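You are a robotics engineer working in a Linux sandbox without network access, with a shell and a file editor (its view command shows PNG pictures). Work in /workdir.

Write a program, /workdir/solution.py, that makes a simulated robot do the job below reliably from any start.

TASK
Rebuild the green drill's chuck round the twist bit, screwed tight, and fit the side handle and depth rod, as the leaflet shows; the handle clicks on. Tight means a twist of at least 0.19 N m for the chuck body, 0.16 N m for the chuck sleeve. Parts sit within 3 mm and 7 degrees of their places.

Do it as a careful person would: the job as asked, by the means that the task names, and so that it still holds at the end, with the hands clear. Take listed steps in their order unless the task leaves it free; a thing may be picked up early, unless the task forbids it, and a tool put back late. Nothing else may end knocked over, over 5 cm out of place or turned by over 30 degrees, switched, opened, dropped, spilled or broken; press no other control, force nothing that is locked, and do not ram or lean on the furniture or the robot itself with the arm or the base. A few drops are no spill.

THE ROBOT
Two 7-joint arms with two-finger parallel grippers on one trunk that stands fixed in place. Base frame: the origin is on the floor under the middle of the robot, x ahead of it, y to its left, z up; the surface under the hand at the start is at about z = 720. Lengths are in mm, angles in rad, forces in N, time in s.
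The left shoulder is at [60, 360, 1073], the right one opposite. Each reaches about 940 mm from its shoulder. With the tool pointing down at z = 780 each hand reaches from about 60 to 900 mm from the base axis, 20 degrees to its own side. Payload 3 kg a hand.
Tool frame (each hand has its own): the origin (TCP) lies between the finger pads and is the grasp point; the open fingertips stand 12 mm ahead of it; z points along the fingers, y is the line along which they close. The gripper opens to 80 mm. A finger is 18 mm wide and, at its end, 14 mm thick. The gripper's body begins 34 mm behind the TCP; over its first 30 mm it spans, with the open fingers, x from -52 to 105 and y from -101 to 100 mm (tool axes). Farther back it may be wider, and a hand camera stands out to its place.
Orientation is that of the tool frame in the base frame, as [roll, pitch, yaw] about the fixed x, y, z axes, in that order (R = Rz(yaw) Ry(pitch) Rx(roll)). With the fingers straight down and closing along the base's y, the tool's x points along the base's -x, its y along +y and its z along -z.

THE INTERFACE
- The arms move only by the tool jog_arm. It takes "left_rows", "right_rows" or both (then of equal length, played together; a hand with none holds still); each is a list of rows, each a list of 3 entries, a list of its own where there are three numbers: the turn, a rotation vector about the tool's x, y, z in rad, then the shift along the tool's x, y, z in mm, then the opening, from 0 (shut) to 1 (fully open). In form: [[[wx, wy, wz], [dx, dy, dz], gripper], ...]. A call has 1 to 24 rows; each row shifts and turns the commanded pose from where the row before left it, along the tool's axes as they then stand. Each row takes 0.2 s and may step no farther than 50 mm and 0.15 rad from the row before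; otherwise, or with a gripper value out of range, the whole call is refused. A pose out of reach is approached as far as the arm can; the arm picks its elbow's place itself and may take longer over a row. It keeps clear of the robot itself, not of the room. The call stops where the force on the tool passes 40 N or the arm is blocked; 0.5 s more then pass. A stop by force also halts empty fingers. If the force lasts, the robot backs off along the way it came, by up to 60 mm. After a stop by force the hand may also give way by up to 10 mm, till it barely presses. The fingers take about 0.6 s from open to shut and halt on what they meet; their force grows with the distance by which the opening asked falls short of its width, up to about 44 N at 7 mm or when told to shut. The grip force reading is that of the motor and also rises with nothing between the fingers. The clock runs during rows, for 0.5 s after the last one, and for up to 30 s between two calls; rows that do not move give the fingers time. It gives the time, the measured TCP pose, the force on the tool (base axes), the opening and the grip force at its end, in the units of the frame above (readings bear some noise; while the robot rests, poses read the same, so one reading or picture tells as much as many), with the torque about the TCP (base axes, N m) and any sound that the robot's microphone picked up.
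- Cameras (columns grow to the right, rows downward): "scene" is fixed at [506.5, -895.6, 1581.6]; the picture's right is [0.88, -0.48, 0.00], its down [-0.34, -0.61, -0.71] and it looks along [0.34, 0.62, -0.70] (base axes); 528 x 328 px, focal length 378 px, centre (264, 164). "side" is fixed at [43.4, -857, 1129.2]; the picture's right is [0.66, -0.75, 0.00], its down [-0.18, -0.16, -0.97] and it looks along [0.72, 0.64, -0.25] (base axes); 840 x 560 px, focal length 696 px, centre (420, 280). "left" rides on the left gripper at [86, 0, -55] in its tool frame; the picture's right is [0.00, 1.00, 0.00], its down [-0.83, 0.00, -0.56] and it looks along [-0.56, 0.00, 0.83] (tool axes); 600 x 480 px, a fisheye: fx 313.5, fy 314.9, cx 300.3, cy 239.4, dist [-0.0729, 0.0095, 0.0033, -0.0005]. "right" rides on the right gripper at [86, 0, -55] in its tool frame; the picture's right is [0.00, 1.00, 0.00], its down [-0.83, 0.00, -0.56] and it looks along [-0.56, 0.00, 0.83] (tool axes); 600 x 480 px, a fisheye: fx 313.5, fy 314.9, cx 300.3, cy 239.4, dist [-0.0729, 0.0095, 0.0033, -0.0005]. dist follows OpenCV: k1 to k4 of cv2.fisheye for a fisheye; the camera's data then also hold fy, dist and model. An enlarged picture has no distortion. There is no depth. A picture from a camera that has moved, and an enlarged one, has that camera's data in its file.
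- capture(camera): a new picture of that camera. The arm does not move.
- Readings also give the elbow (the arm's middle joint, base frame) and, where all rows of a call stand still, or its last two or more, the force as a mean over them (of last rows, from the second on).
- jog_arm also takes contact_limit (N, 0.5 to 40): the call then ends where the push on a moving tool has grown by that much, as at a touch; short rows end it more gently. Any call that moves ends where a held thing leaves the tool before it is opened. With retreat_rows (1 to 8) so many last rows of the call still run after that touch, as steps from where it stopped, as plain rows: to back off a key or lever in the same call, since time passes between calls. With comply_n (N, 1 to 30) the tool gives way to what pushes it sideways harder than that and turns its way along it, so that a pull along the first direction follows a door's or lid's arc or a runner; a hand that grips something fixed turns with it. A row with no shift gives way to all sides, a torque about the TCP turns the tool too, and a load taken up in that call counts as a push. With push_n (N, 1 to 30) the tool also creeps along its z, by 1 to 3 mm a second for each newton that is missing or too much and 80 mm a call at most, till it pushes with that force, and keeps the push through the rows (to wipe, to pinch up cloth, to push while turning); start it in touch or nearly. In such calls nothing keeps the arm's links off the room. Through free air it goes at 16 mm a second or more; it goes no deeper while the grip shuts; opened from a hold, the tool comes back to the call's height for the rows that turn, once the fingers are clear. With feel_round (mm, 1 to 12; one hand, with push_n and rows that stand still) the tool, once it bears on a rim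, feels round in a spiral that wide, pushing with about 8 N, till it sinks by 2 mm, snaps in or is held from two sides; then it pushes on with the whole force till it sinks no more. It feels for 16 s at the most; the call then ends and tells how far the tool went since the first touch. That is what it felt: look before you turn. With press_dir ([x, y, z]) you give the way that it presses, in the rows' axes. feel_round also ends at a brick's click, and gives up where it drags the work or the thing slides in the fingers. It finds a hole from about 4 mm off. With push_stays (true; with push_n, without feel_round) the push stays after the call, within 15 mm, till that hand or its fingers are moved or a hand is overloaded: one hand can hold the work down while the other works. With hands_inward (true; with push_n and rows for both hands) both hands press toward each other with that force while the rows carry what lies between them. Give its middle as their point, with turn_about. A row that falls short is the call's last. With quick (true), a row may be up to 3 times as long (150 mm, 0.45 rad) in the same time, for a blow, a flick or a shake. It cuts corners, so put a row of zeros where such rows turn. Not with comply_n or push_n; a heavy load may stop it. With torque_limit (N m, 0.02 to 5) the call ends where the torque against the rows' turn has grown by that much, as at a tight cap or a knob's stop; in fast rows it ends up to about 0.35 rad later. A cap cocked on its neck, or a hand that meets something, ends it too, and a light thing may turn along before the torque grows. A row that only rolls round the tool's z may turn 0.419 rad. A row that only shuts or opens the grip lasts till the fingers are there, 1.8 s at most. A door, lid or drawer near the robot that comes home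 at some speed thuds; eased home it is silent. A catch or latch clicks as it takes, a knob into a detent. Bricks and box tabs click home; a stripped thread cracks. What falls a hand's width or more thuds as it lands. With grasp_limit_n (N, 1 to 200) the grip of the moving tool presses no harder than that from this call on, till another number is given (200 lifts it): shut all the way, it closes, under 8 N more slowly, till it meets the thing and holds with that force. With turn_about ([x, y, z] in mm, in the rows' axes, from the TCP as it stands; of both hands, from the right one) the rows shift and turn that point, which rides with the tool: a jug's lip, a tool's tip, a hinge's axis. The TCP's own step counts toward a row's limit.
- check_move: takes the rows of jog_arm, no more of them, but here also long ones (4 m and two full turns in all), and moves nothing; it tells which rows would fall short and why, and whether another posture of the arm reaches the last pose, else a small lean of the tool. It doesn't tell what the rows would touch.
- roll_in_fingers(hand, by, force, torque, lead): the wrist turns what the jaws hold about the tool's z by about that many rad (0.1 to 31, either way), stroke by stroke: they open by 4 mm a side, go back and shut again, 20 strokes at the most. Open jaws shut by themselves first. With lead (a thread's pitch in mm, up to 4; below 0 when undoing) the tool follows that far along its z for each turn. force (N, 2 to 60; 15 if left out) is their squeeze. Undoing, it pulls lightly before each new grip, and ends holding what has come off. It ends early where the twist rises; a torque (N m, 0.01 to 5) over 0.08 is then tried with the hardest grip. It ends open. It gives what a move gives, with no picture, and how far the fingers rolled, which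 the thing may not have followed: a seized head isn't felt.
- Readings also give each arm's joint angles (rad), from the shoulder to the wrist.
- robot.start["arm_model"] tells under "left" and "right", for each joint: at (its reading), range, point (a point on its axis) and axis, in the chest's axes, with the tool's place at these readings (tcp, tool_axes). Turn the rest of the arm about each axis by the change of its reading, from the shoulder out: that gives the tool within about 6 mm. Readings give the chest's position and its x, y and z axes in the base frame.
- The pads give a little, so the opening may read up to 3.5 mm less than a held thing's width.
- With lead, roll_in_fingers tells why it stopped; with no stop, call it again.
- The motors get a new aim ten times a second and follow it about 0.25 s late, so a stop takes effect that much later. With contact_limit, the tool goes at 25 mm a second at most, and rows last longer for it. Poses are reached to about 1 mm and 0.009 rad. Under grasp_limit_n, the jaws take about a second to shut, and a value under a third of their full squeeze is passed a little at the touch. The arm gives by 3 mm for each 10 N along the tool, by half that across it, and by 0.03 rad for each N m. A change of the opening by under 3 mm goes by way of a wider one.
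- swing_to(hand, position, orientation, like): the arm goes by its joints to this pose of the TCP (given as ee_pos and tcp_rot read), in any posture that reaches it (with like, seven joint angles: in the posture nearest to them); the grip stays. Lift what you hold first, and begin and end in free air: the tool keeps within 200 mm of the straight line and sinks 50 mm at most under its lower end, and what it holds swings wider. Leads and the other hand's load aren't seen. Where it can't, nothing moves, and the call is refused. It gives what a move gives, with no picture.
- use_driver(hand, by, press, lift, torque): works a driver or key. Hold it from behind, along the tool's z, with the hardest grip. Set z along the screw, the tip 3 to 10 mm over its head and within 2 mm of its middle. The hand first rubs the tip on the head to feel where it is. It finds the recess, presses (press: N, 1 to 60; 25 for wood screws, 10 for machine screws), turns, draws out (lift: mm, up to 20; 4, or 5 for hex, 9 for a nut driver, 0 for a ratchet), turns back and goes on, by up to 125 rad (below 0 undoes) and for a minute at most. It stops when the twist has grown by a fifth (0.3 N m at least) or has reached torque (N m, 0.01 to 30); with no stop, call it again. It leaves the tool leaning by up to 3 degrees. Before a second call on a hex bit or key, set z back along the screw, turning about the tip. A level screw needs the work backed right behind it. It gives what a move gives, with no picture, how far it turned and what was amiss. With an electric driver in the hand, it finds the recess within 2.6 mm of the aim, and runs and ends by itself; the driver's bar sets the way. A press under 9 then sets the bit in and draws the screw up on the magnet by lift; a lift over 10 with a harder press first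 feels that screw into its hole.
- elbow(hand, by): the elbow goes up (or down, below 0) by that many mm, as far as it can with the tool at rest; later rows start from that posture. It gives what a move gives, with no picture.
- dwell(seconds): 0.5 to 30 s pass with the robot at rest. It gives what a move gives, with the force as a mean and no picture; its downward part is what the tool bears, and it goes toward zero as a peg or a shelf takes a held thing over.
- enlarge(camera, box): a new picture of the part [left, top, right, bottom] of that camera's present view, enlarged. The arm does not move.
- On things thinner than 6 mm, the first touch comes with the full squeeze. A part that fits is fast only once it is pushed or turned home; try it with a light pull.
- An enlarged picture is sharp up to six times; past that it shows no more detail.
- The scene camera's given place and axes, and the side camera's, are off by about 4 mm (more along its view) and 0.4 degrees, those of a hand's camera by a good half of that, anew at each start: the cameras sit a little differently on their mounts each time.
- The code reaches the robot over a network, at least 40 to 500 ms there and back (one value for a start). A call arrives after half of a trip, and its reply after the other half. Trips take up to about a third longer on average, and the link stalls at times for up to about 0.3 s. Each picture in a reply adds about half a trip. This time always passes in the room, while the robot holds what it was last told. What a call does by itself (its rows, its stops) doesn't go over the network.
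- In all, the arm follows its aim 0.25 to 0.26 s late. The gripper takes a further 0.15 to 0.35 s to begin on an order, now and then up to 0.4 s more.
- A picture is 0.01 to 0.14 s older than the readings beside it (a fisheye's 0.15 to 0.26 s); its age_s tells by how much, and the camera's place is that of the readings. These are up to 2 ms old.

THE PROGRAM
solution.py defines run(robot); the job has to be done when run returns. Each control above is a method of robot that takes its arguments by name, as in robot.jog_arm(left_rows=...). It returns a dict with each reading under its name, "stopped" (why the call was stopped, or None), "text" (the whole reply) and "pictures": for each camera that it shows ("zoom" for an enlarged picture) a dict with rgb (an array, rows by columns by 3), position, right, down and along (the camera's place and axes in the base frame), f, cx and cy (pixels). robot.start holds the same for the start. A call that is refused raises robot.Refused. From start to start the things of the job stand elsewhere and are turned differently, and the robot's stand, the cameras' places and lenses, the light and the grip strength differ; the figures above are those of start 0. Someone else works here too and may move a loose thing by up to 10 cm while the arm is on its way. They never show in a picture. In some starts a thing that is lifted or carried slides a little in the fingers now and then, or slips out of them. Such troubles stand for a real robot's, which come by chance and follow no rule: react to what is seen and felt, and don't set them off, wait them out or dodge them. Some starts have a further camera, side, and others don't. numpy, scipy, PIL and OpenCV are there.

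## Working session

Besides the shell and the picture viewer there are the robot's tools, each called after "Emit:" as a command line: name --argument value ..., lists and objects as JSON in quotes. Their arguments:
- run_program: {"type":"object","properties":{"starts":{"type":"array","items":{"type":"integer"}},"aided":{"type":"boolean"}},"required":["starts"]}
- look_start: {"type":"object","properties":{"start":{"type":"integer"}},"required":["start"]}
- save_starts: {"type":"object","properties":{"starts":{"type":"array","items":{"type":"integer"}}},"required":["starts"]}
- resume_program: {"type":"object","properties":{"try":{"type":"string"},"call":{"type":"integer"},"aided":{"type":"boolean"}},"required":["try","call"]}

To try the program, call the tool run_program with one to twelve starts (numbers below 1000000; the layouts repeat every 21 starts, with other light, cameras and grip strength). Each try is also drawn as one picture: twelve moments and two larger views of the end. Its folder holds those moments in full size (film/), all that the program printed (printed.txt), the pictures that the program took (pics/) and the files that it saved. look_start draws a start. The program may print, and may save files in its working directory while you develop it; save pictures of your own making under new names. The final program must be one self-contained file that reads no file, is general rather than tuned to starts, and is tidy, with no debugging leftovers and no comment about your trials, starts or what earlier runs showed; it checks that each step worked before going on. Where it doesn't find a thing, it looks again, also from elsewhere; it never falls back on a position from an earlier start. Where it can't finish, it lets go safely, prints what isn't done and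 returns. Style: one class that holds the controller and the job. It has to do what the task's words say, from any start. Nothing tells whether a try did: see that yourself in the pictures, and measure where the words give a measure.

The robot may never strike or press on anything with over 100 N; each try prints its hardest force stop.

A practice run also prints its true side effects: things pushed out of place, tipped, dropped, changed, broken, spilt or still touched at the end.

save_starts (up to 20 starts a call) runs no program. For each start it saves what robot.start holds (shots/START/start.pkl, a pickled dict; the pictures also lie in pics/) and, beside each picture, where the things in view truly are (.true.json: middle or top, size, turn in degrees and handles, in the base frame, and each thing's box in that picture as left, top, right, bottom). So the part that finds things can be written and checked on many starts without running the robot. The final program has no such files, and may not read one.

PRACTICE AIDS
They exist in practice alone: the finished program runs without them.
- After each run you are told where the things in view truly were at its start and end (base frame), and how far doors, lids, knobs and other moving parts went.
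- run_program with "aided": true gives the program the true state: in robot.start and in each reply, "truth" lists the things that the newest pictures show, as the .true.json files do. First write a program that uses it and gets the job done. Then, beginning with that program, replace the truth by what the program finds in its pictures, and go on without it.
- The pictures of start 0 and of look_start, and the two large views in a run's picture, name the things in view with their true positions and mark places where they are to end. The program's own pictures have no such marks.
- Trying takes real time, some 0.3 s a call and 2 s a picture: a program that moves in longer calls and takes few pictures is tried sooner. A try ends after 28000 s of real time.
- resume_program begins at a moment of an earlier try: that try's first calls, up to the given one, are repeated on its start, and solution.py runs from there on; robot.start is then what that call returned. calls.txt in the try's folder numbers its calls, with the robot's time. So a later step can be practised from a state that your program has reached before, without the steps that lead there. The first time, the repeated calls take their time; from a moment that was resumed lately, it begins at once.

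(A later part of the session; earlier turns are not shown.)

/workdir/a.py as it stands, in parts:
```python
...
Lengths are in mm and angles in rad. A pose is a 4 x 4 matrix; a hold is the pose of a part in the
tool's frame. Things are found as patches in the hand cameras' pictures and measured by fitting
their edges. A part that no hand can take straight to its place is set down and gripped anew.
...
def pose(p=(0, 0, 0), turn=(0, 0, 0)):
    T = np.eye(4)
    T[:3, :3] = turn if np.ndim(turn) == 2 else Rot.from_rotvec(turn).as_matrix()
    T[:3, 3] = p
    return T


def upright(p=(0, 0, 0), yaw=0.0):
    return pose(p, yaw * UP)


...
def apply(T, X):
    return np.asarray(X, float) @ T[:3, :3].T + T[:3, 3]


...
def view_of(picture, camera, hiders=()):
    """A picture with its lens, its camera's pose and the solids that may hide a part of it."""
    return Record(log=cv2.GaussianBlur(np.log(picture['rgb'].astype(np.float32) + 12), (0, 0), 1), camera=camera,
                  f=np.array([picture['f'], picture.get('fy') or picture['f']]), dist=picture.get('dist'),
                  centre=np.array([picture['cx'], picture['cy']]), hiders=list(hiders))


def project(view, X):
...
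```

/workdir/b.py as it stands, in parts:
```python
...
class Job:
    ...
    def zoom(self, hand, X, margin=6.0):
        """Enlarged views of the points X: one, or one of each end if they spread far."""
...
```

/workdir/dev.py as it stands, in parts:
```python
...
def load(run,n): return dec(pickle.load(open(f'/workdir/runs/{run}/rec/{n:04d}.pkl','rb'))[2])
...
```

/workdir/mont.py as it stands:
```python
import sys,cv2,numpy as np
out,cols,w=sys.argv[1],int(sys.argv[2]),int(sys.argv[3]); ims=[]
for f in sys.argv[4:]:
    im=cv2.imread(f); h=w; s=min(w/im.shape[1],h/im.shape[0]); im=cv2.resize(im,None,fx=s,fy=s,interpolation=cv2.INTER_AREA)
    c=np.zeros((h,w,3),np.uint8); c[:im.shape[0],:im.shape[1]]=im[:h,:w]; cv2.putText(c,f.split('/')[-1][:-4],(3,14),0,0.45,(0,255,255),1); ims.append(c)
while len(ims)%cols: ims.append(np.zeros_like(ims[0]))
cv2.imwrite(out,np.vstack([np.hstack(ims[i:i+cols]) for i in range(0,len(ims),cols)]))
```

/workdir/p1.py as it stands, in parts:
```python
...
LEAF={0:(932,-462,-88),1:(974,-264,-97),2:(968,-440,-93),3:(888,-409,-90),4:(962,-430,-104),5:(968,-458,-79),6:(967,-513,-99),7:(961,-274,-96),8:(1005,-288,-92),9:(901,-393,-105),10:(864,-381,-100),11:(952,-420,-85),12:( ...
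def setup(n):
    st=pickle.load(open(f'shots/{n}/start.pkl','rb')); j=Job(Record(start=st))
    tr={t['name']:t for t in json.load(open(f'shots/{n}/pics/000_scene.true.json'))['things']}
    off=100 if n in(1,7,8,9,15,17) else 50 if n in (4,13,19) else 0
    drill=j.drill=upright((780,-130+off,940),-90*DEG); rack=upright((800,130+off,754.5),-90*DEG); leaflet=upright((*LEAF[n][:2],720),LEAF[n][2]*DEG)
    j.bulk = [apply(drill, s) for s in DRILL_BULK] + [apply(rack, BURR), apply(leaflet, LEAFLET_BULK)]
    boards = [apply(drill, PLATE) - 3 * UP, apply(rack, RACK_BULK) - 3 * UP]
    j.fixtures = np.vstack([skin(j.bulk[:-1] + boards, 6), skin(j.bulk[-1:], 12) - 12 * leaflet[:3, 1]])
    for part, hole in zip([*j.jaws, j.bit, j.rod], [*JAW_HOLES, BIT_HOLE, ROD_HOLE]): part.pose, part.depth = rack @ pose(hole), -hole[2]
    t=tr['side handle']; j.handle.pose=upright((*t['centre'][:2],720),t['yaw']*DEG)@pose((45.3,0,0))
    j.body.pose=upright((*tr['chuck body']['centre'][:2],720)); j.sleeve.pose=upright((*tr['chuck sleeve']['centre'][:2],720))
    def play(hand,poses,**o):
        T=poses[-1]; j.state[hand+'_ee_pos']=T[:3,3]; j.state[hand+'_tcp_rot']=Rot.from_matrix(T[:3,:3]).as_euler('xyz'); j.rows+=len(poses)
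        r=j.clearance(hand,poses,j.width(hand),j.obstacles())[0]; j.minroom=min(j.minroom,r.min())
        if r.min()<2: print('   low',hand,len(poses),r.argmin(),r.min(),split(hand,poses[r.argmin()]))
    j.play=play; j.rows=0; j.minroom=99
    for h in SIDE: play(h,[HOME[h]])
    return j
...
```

View /workdir/runs/015_start2/film.png

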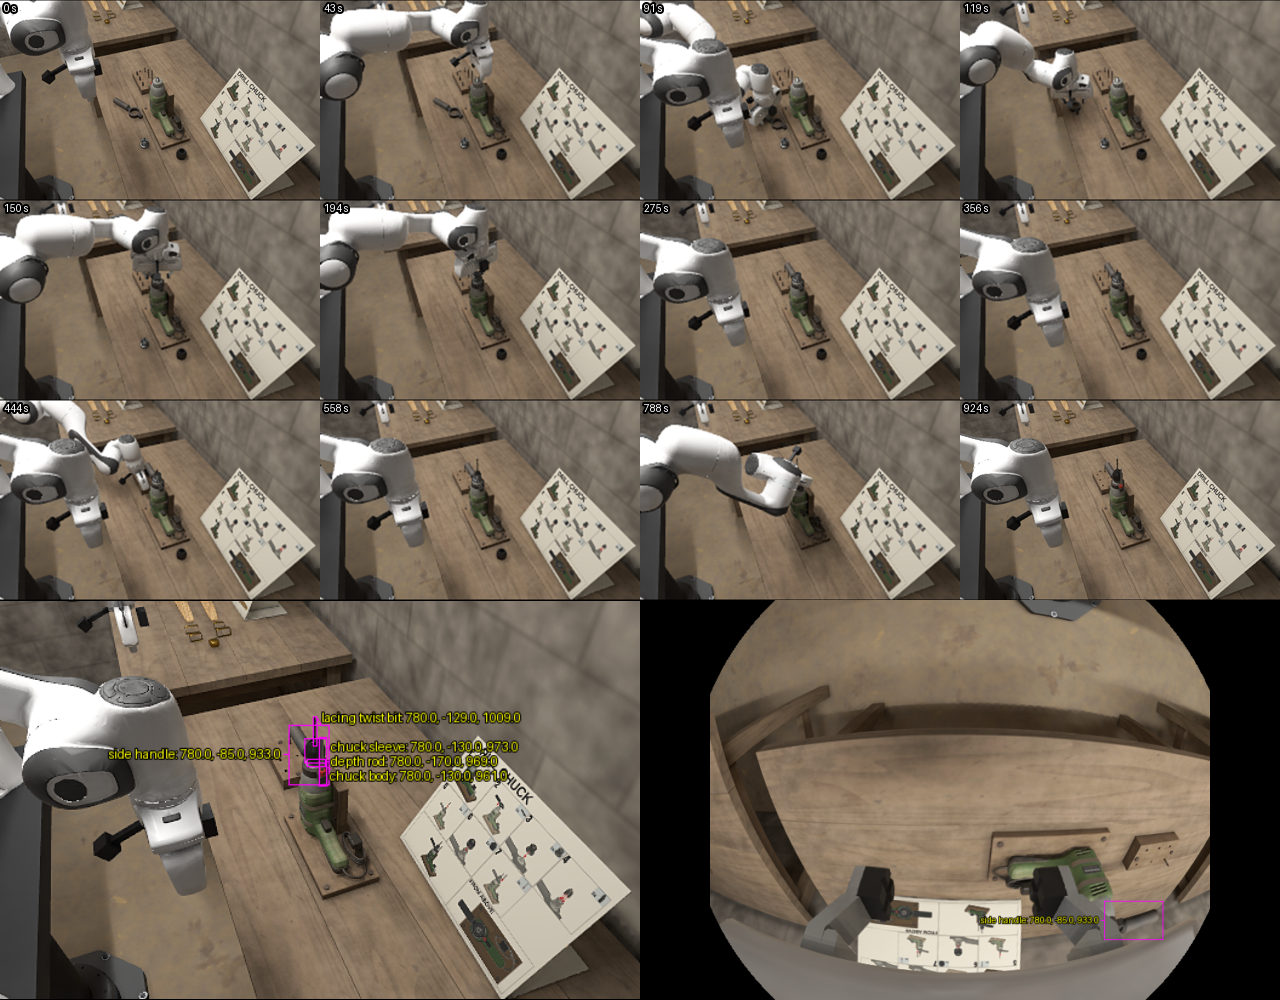

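```bash
cd /workdir && ls runs/015_start2 runs/015_start2/film; grep -l -i leaflet -r runs/00*/ --include=*.txt | head; ls tmp | head -80; ls runs/00[1-3]*/pics | head -60
```

```text
runs/015_start2:
calls.txt
film
film.png
log.txt
main_used.py
ov
pics
printed.txt
rec
solution.py
views.pkl

runs/015_start2/film:
00_0s.png
01_43s.png
02_91s.png
03_119s.png
04_150s.png
05_194s.png
06_275s.png
07_356s.png
08_444s.png
09_558s.png
10_788s.png
11_924s.png
V3.pkl
all_left.png
all_right.png
all_scene.png
all_side.png
ba18.pkl
m.png
m2.png
ov
p1a.txt
p1b.txt
views.pkl
runs/002_start0/pics:
000_left.json
000_left.png
000_right.json
000_right.png
000_scene.json
000_scene.png
000_side.json
000_side.png
001_zoom.json
001_zoom.png
002_zoom.json
002_zoom.png
003_zoom.json
003_zoom.png
004_zoom.json
004_zoom.png
005_zoom.json
005_zoom.png
006_zoom.json
006_zoom.png
007_zoom.json
007_zoom.png
008_zoom.json
008_zoom.png
009_zoom.json
009_zoom.png
010_zoom.json
010_zoom.png
011_zoom.json
011_zoom.png

runs/003_start1/pics:
000_left.json
000_left.png
000_right.json
000_right.png
000_scene.json
000_scene.png
000_side.json
000_side.png
009_right.json
009_right.png
010_zoom.json
010_zoom.png
013_right.json
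013_right.png
014_zoom.json
014_zoom.png
016_right.json
016_right.png
017_zoom.json
017_zoom.png
020_right.json
020_right.png
021_zoom.json
021_zoom.png
```

```bash
cd /workdir && python mont.py tmp/m.png 4 400 runs/002_start0/pics/0{01,02,03,04,05,06}_zoom.png runs/003_start1/pics/0{10,14,17,21}_zoom.png; python - <<'E'
import json,glob
for f in sorted(glob.glob('runs/002_start0/pics/*zoom.json'))[:11]:
    d=json.load(open(f)); print(f[-13:],d['position'],d['f'])
E
```

```text
001_zoom.json [43.4, -857.0, 1129.2] 4330.7
002_zoom.json [43.4, -857.0, 1129.2] 3543.3
003_zoom.json [43.4, -857.0, 1129.2] 4330.7
004_zoom.json [43.4, -857.0, 1129.2] 4176.0
005_zoom.json [43.4, -857.0, 1129.2] 4497.3
006_zoom.json [43.4, -857.0, 1129.2] 3248.0
007_zoom.json [43.4, -857.0, 1129.2] 4330.7
008_zoom.json [43.4, -857.0, 1129.2] 4872.1
009_zoom.json [43.4, -857.0, 1129.2] 4872.1
010_zoom.json [43.4, -857.0, 1129.2] 3712.0
011_zoom.json [43.4, -857.0, 1129.2] 1856.0
```

View /workdir/tmp/m.png

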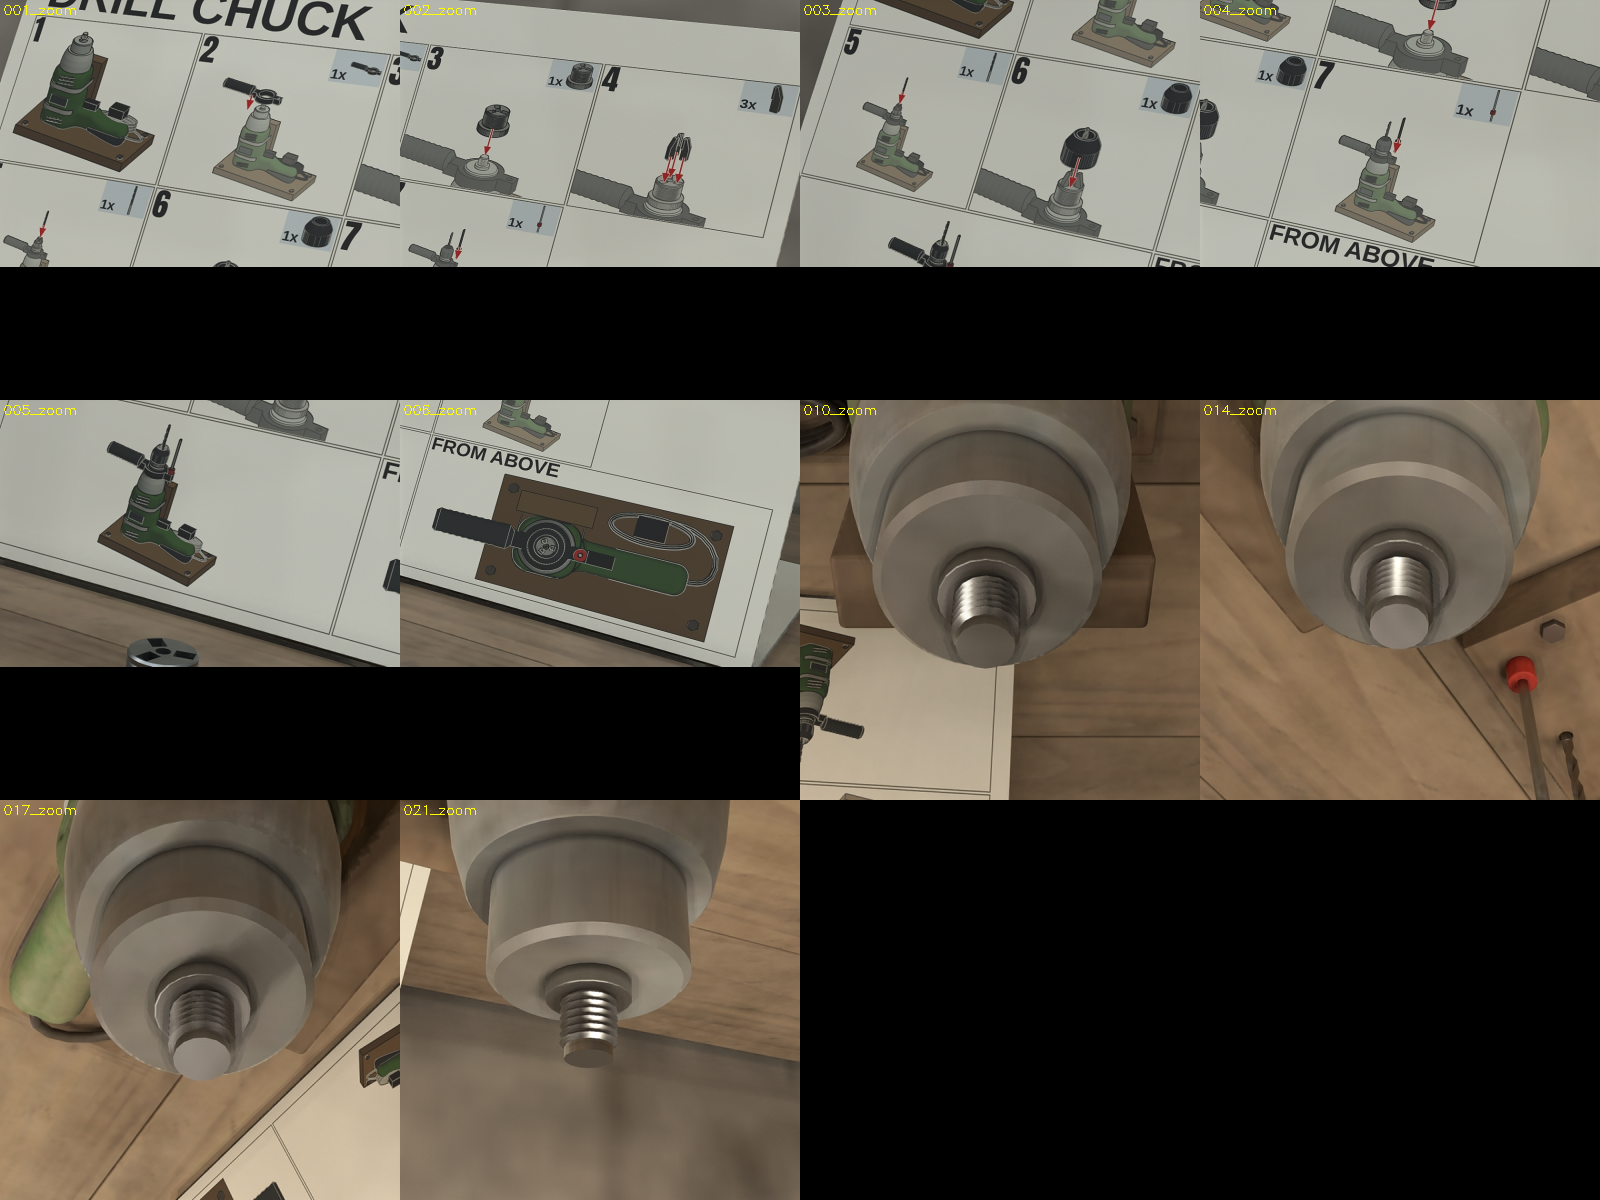

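```bash
cd /workdir && cat > l1.py <<'E'
from p1 import *
ims=[]
for n in range(20):
    st=pickle.load(open(f'shots/{n}/start.pkl','rb')); L=upright((*LEAF[n][:2],720),LEAF[n][2]*DEG); best=None
    u,v=np.meshgrid(np.linspace(-220,220,380),np.linspace(1.03,-.03,280))
    X=apply(L,np.stack([u,134*v,265*v],-1).reshape(-1,3))
    p=st['pictures']['side']; vw=view_of(p,pose(p['position'],np.transpose([p[k] for k in('right','down','along')])))
    uv=(project(vw,X)-.5).reshape(280,380,2).astype(np.float32)
    im=cv2.remap(p['rgb'][:,:,::-1].copy(),uv,None,cv2.INTER_CUBIC); cv2.putText(im,str(n),(5,20),0,.7,(0,0,255),2); ims.append(im)
cv2.imwrite('tmp/m.png',np.vstack([np.hstack(ims[i:i+4]) for i in range(0,20,4)]))
E
python l1.py; python - <<'E'
import json
print(json.load(open('/workdir/shots/3/pics/000_scene.true.json')).keys())
print(open('/workdir/shots/3/pics/000_scene.true.json').read()[:1500])
E
```

```text
dict_keys(['time_s', 'things'])
{"time_s": 0.0, "things": [{"name": "chuck jaw", "centre": [775.0, 181.0, 761.0], "size": [10.0, 6.0, 32.0], "yaw": -90.0, "tilt": 0, "foot_top_z": [745.0, 777.0]}, {"name": "chuck jaw", "centre": [775.0, 131.0, 761.0], "size": [10.0, 6.0, 32.0], "yaw": -90.0, "tilt": 0, "foot_top_z": [745.0, 777.0]}, {"name": "chuck jaw", "centre": [775.0, 81.0, 761.0], "size": [10.0, 6.0, 32.0], "yaw": -90.0, "tilt": 0, "foot_top_z": [745.0, 777.0]}, {"name": "lacing twist bit", "centre": [825.0, 130.0, 772.0], "size": [6.0, 6.0, 93.0], "yaw": -90.0, "tilt": 0, "foot_top_z": [726.0, 819.0], "box": [183, 93, 187, 111]}, {"name": "depth rod", "centre": [825.0, 70.0, 787.0], "size": [15.0, 15.0, 125.0], "yaw": -90.0, "tilt": 0, "foot_top_z": [725.0, 850.0], "box": [196, 98, 203, 121]}, {"name": "side handle", "centre": [669.0, 132.0, 735.0], "size":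 [186.0, 58.0, 30.0], "yaw": 122.0, "tilt": 0, "foot_top_z": [720.0, 750.0], "box": [112, 133, 179, 152]}, {"name": "chuck body", "centre": [656.0, -159.0, 736.0], "size": [39.0, 39.0, 33.0], "yaw": -32.0, "tilt": 0, "foot_top_z": [720.0, 753.0], "box": [208, 191, 224, 209]}, {"name": "chuck sleeve", "centre": [650.0, -300.0, 738.0], "size": [43.0, 43.0, 36.0], "yaw": -43.0, "tilt": 0, "foot_top_z": [720.0, 756.0], "box": [247, 223, 265, 244]}, {"name": "spare burr", "centre": [825.0, 190.0, 756.0], "size": [6.0, 6.0, 60.0], "yaw": -90.0, "tilt": 0, "foot_top_z": [726.0, 786.0]}]}
```

View /workdir/tmp/m.png

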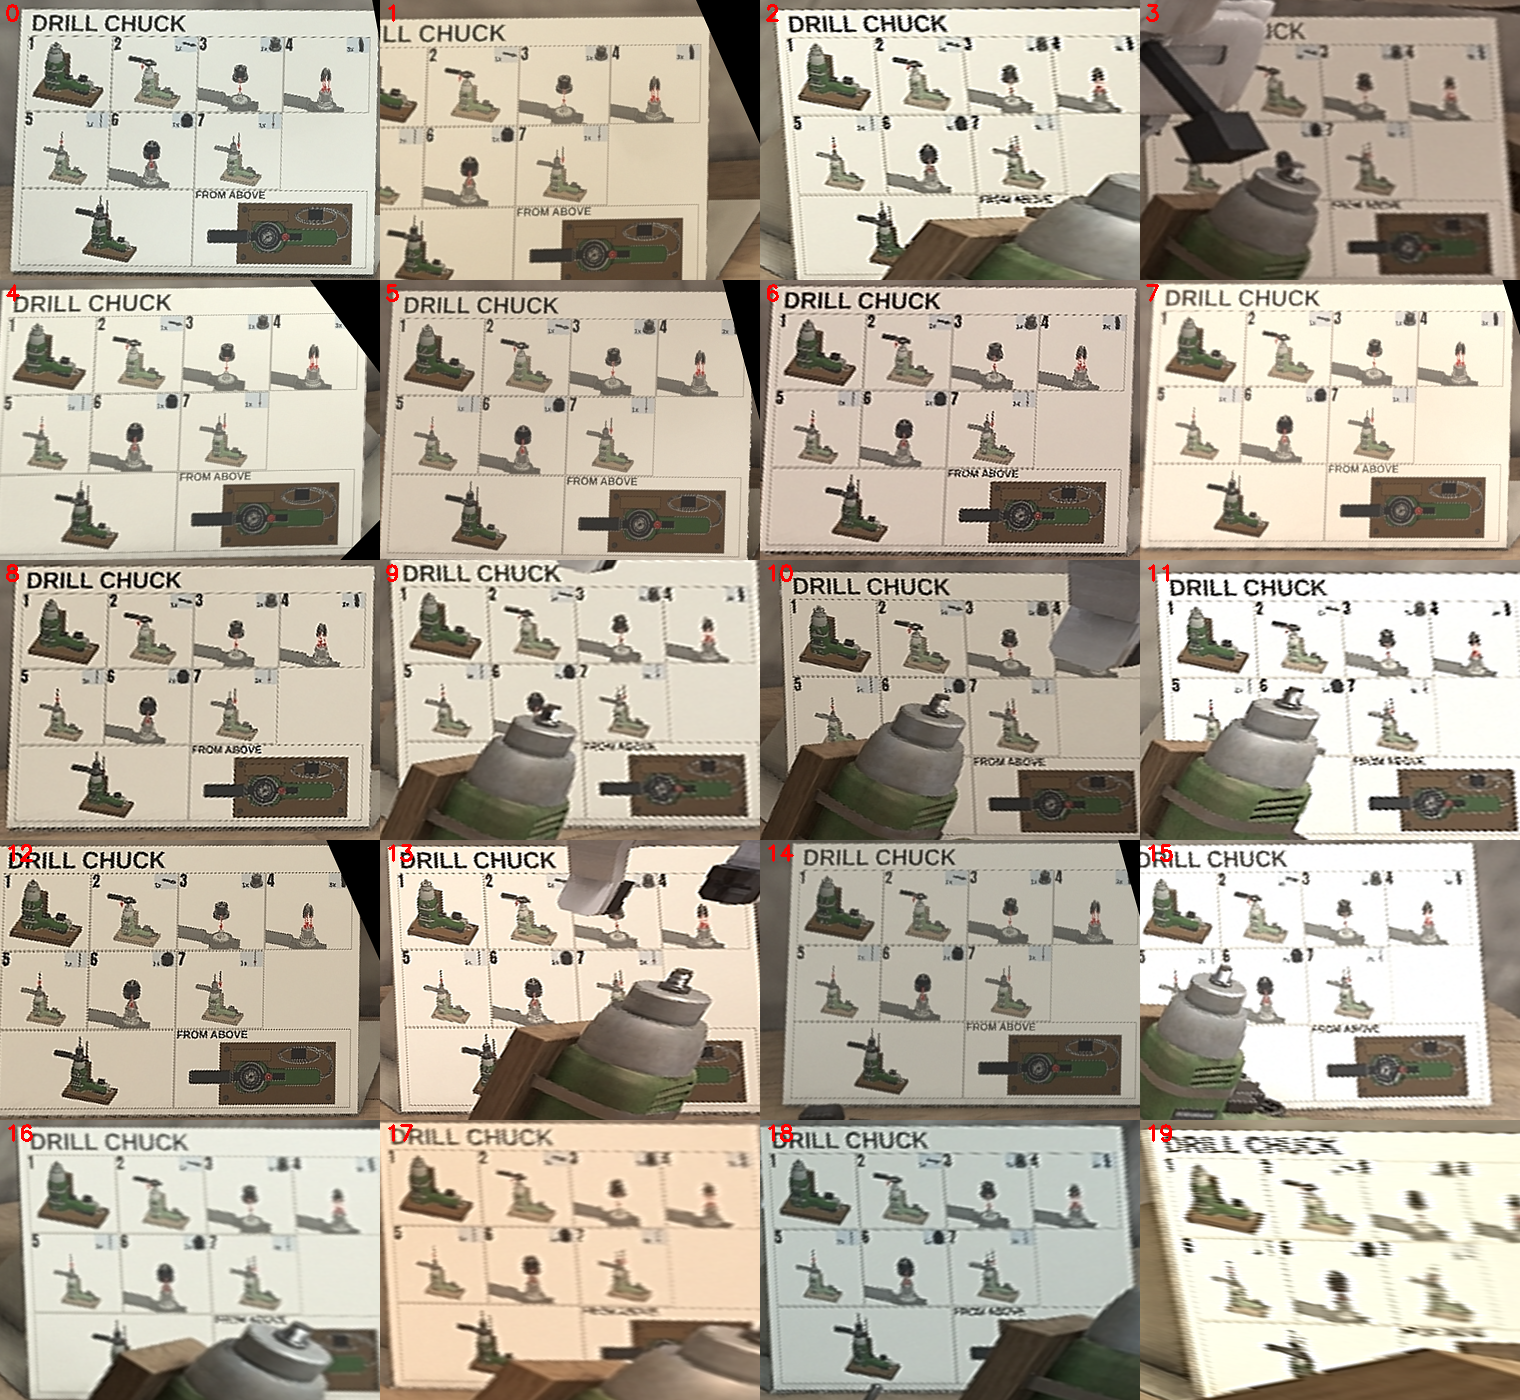

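```bash
cd /workdir; wc -l a.py b.py; cat build.sh
```

```text
  547 a.py
  579 b.py
 1126 total
#!/bin/bash
cd /workdir; cat a.py b.py > main.py; python -m pyflakes main.py 2>/dev/null; python -c "import main"
```

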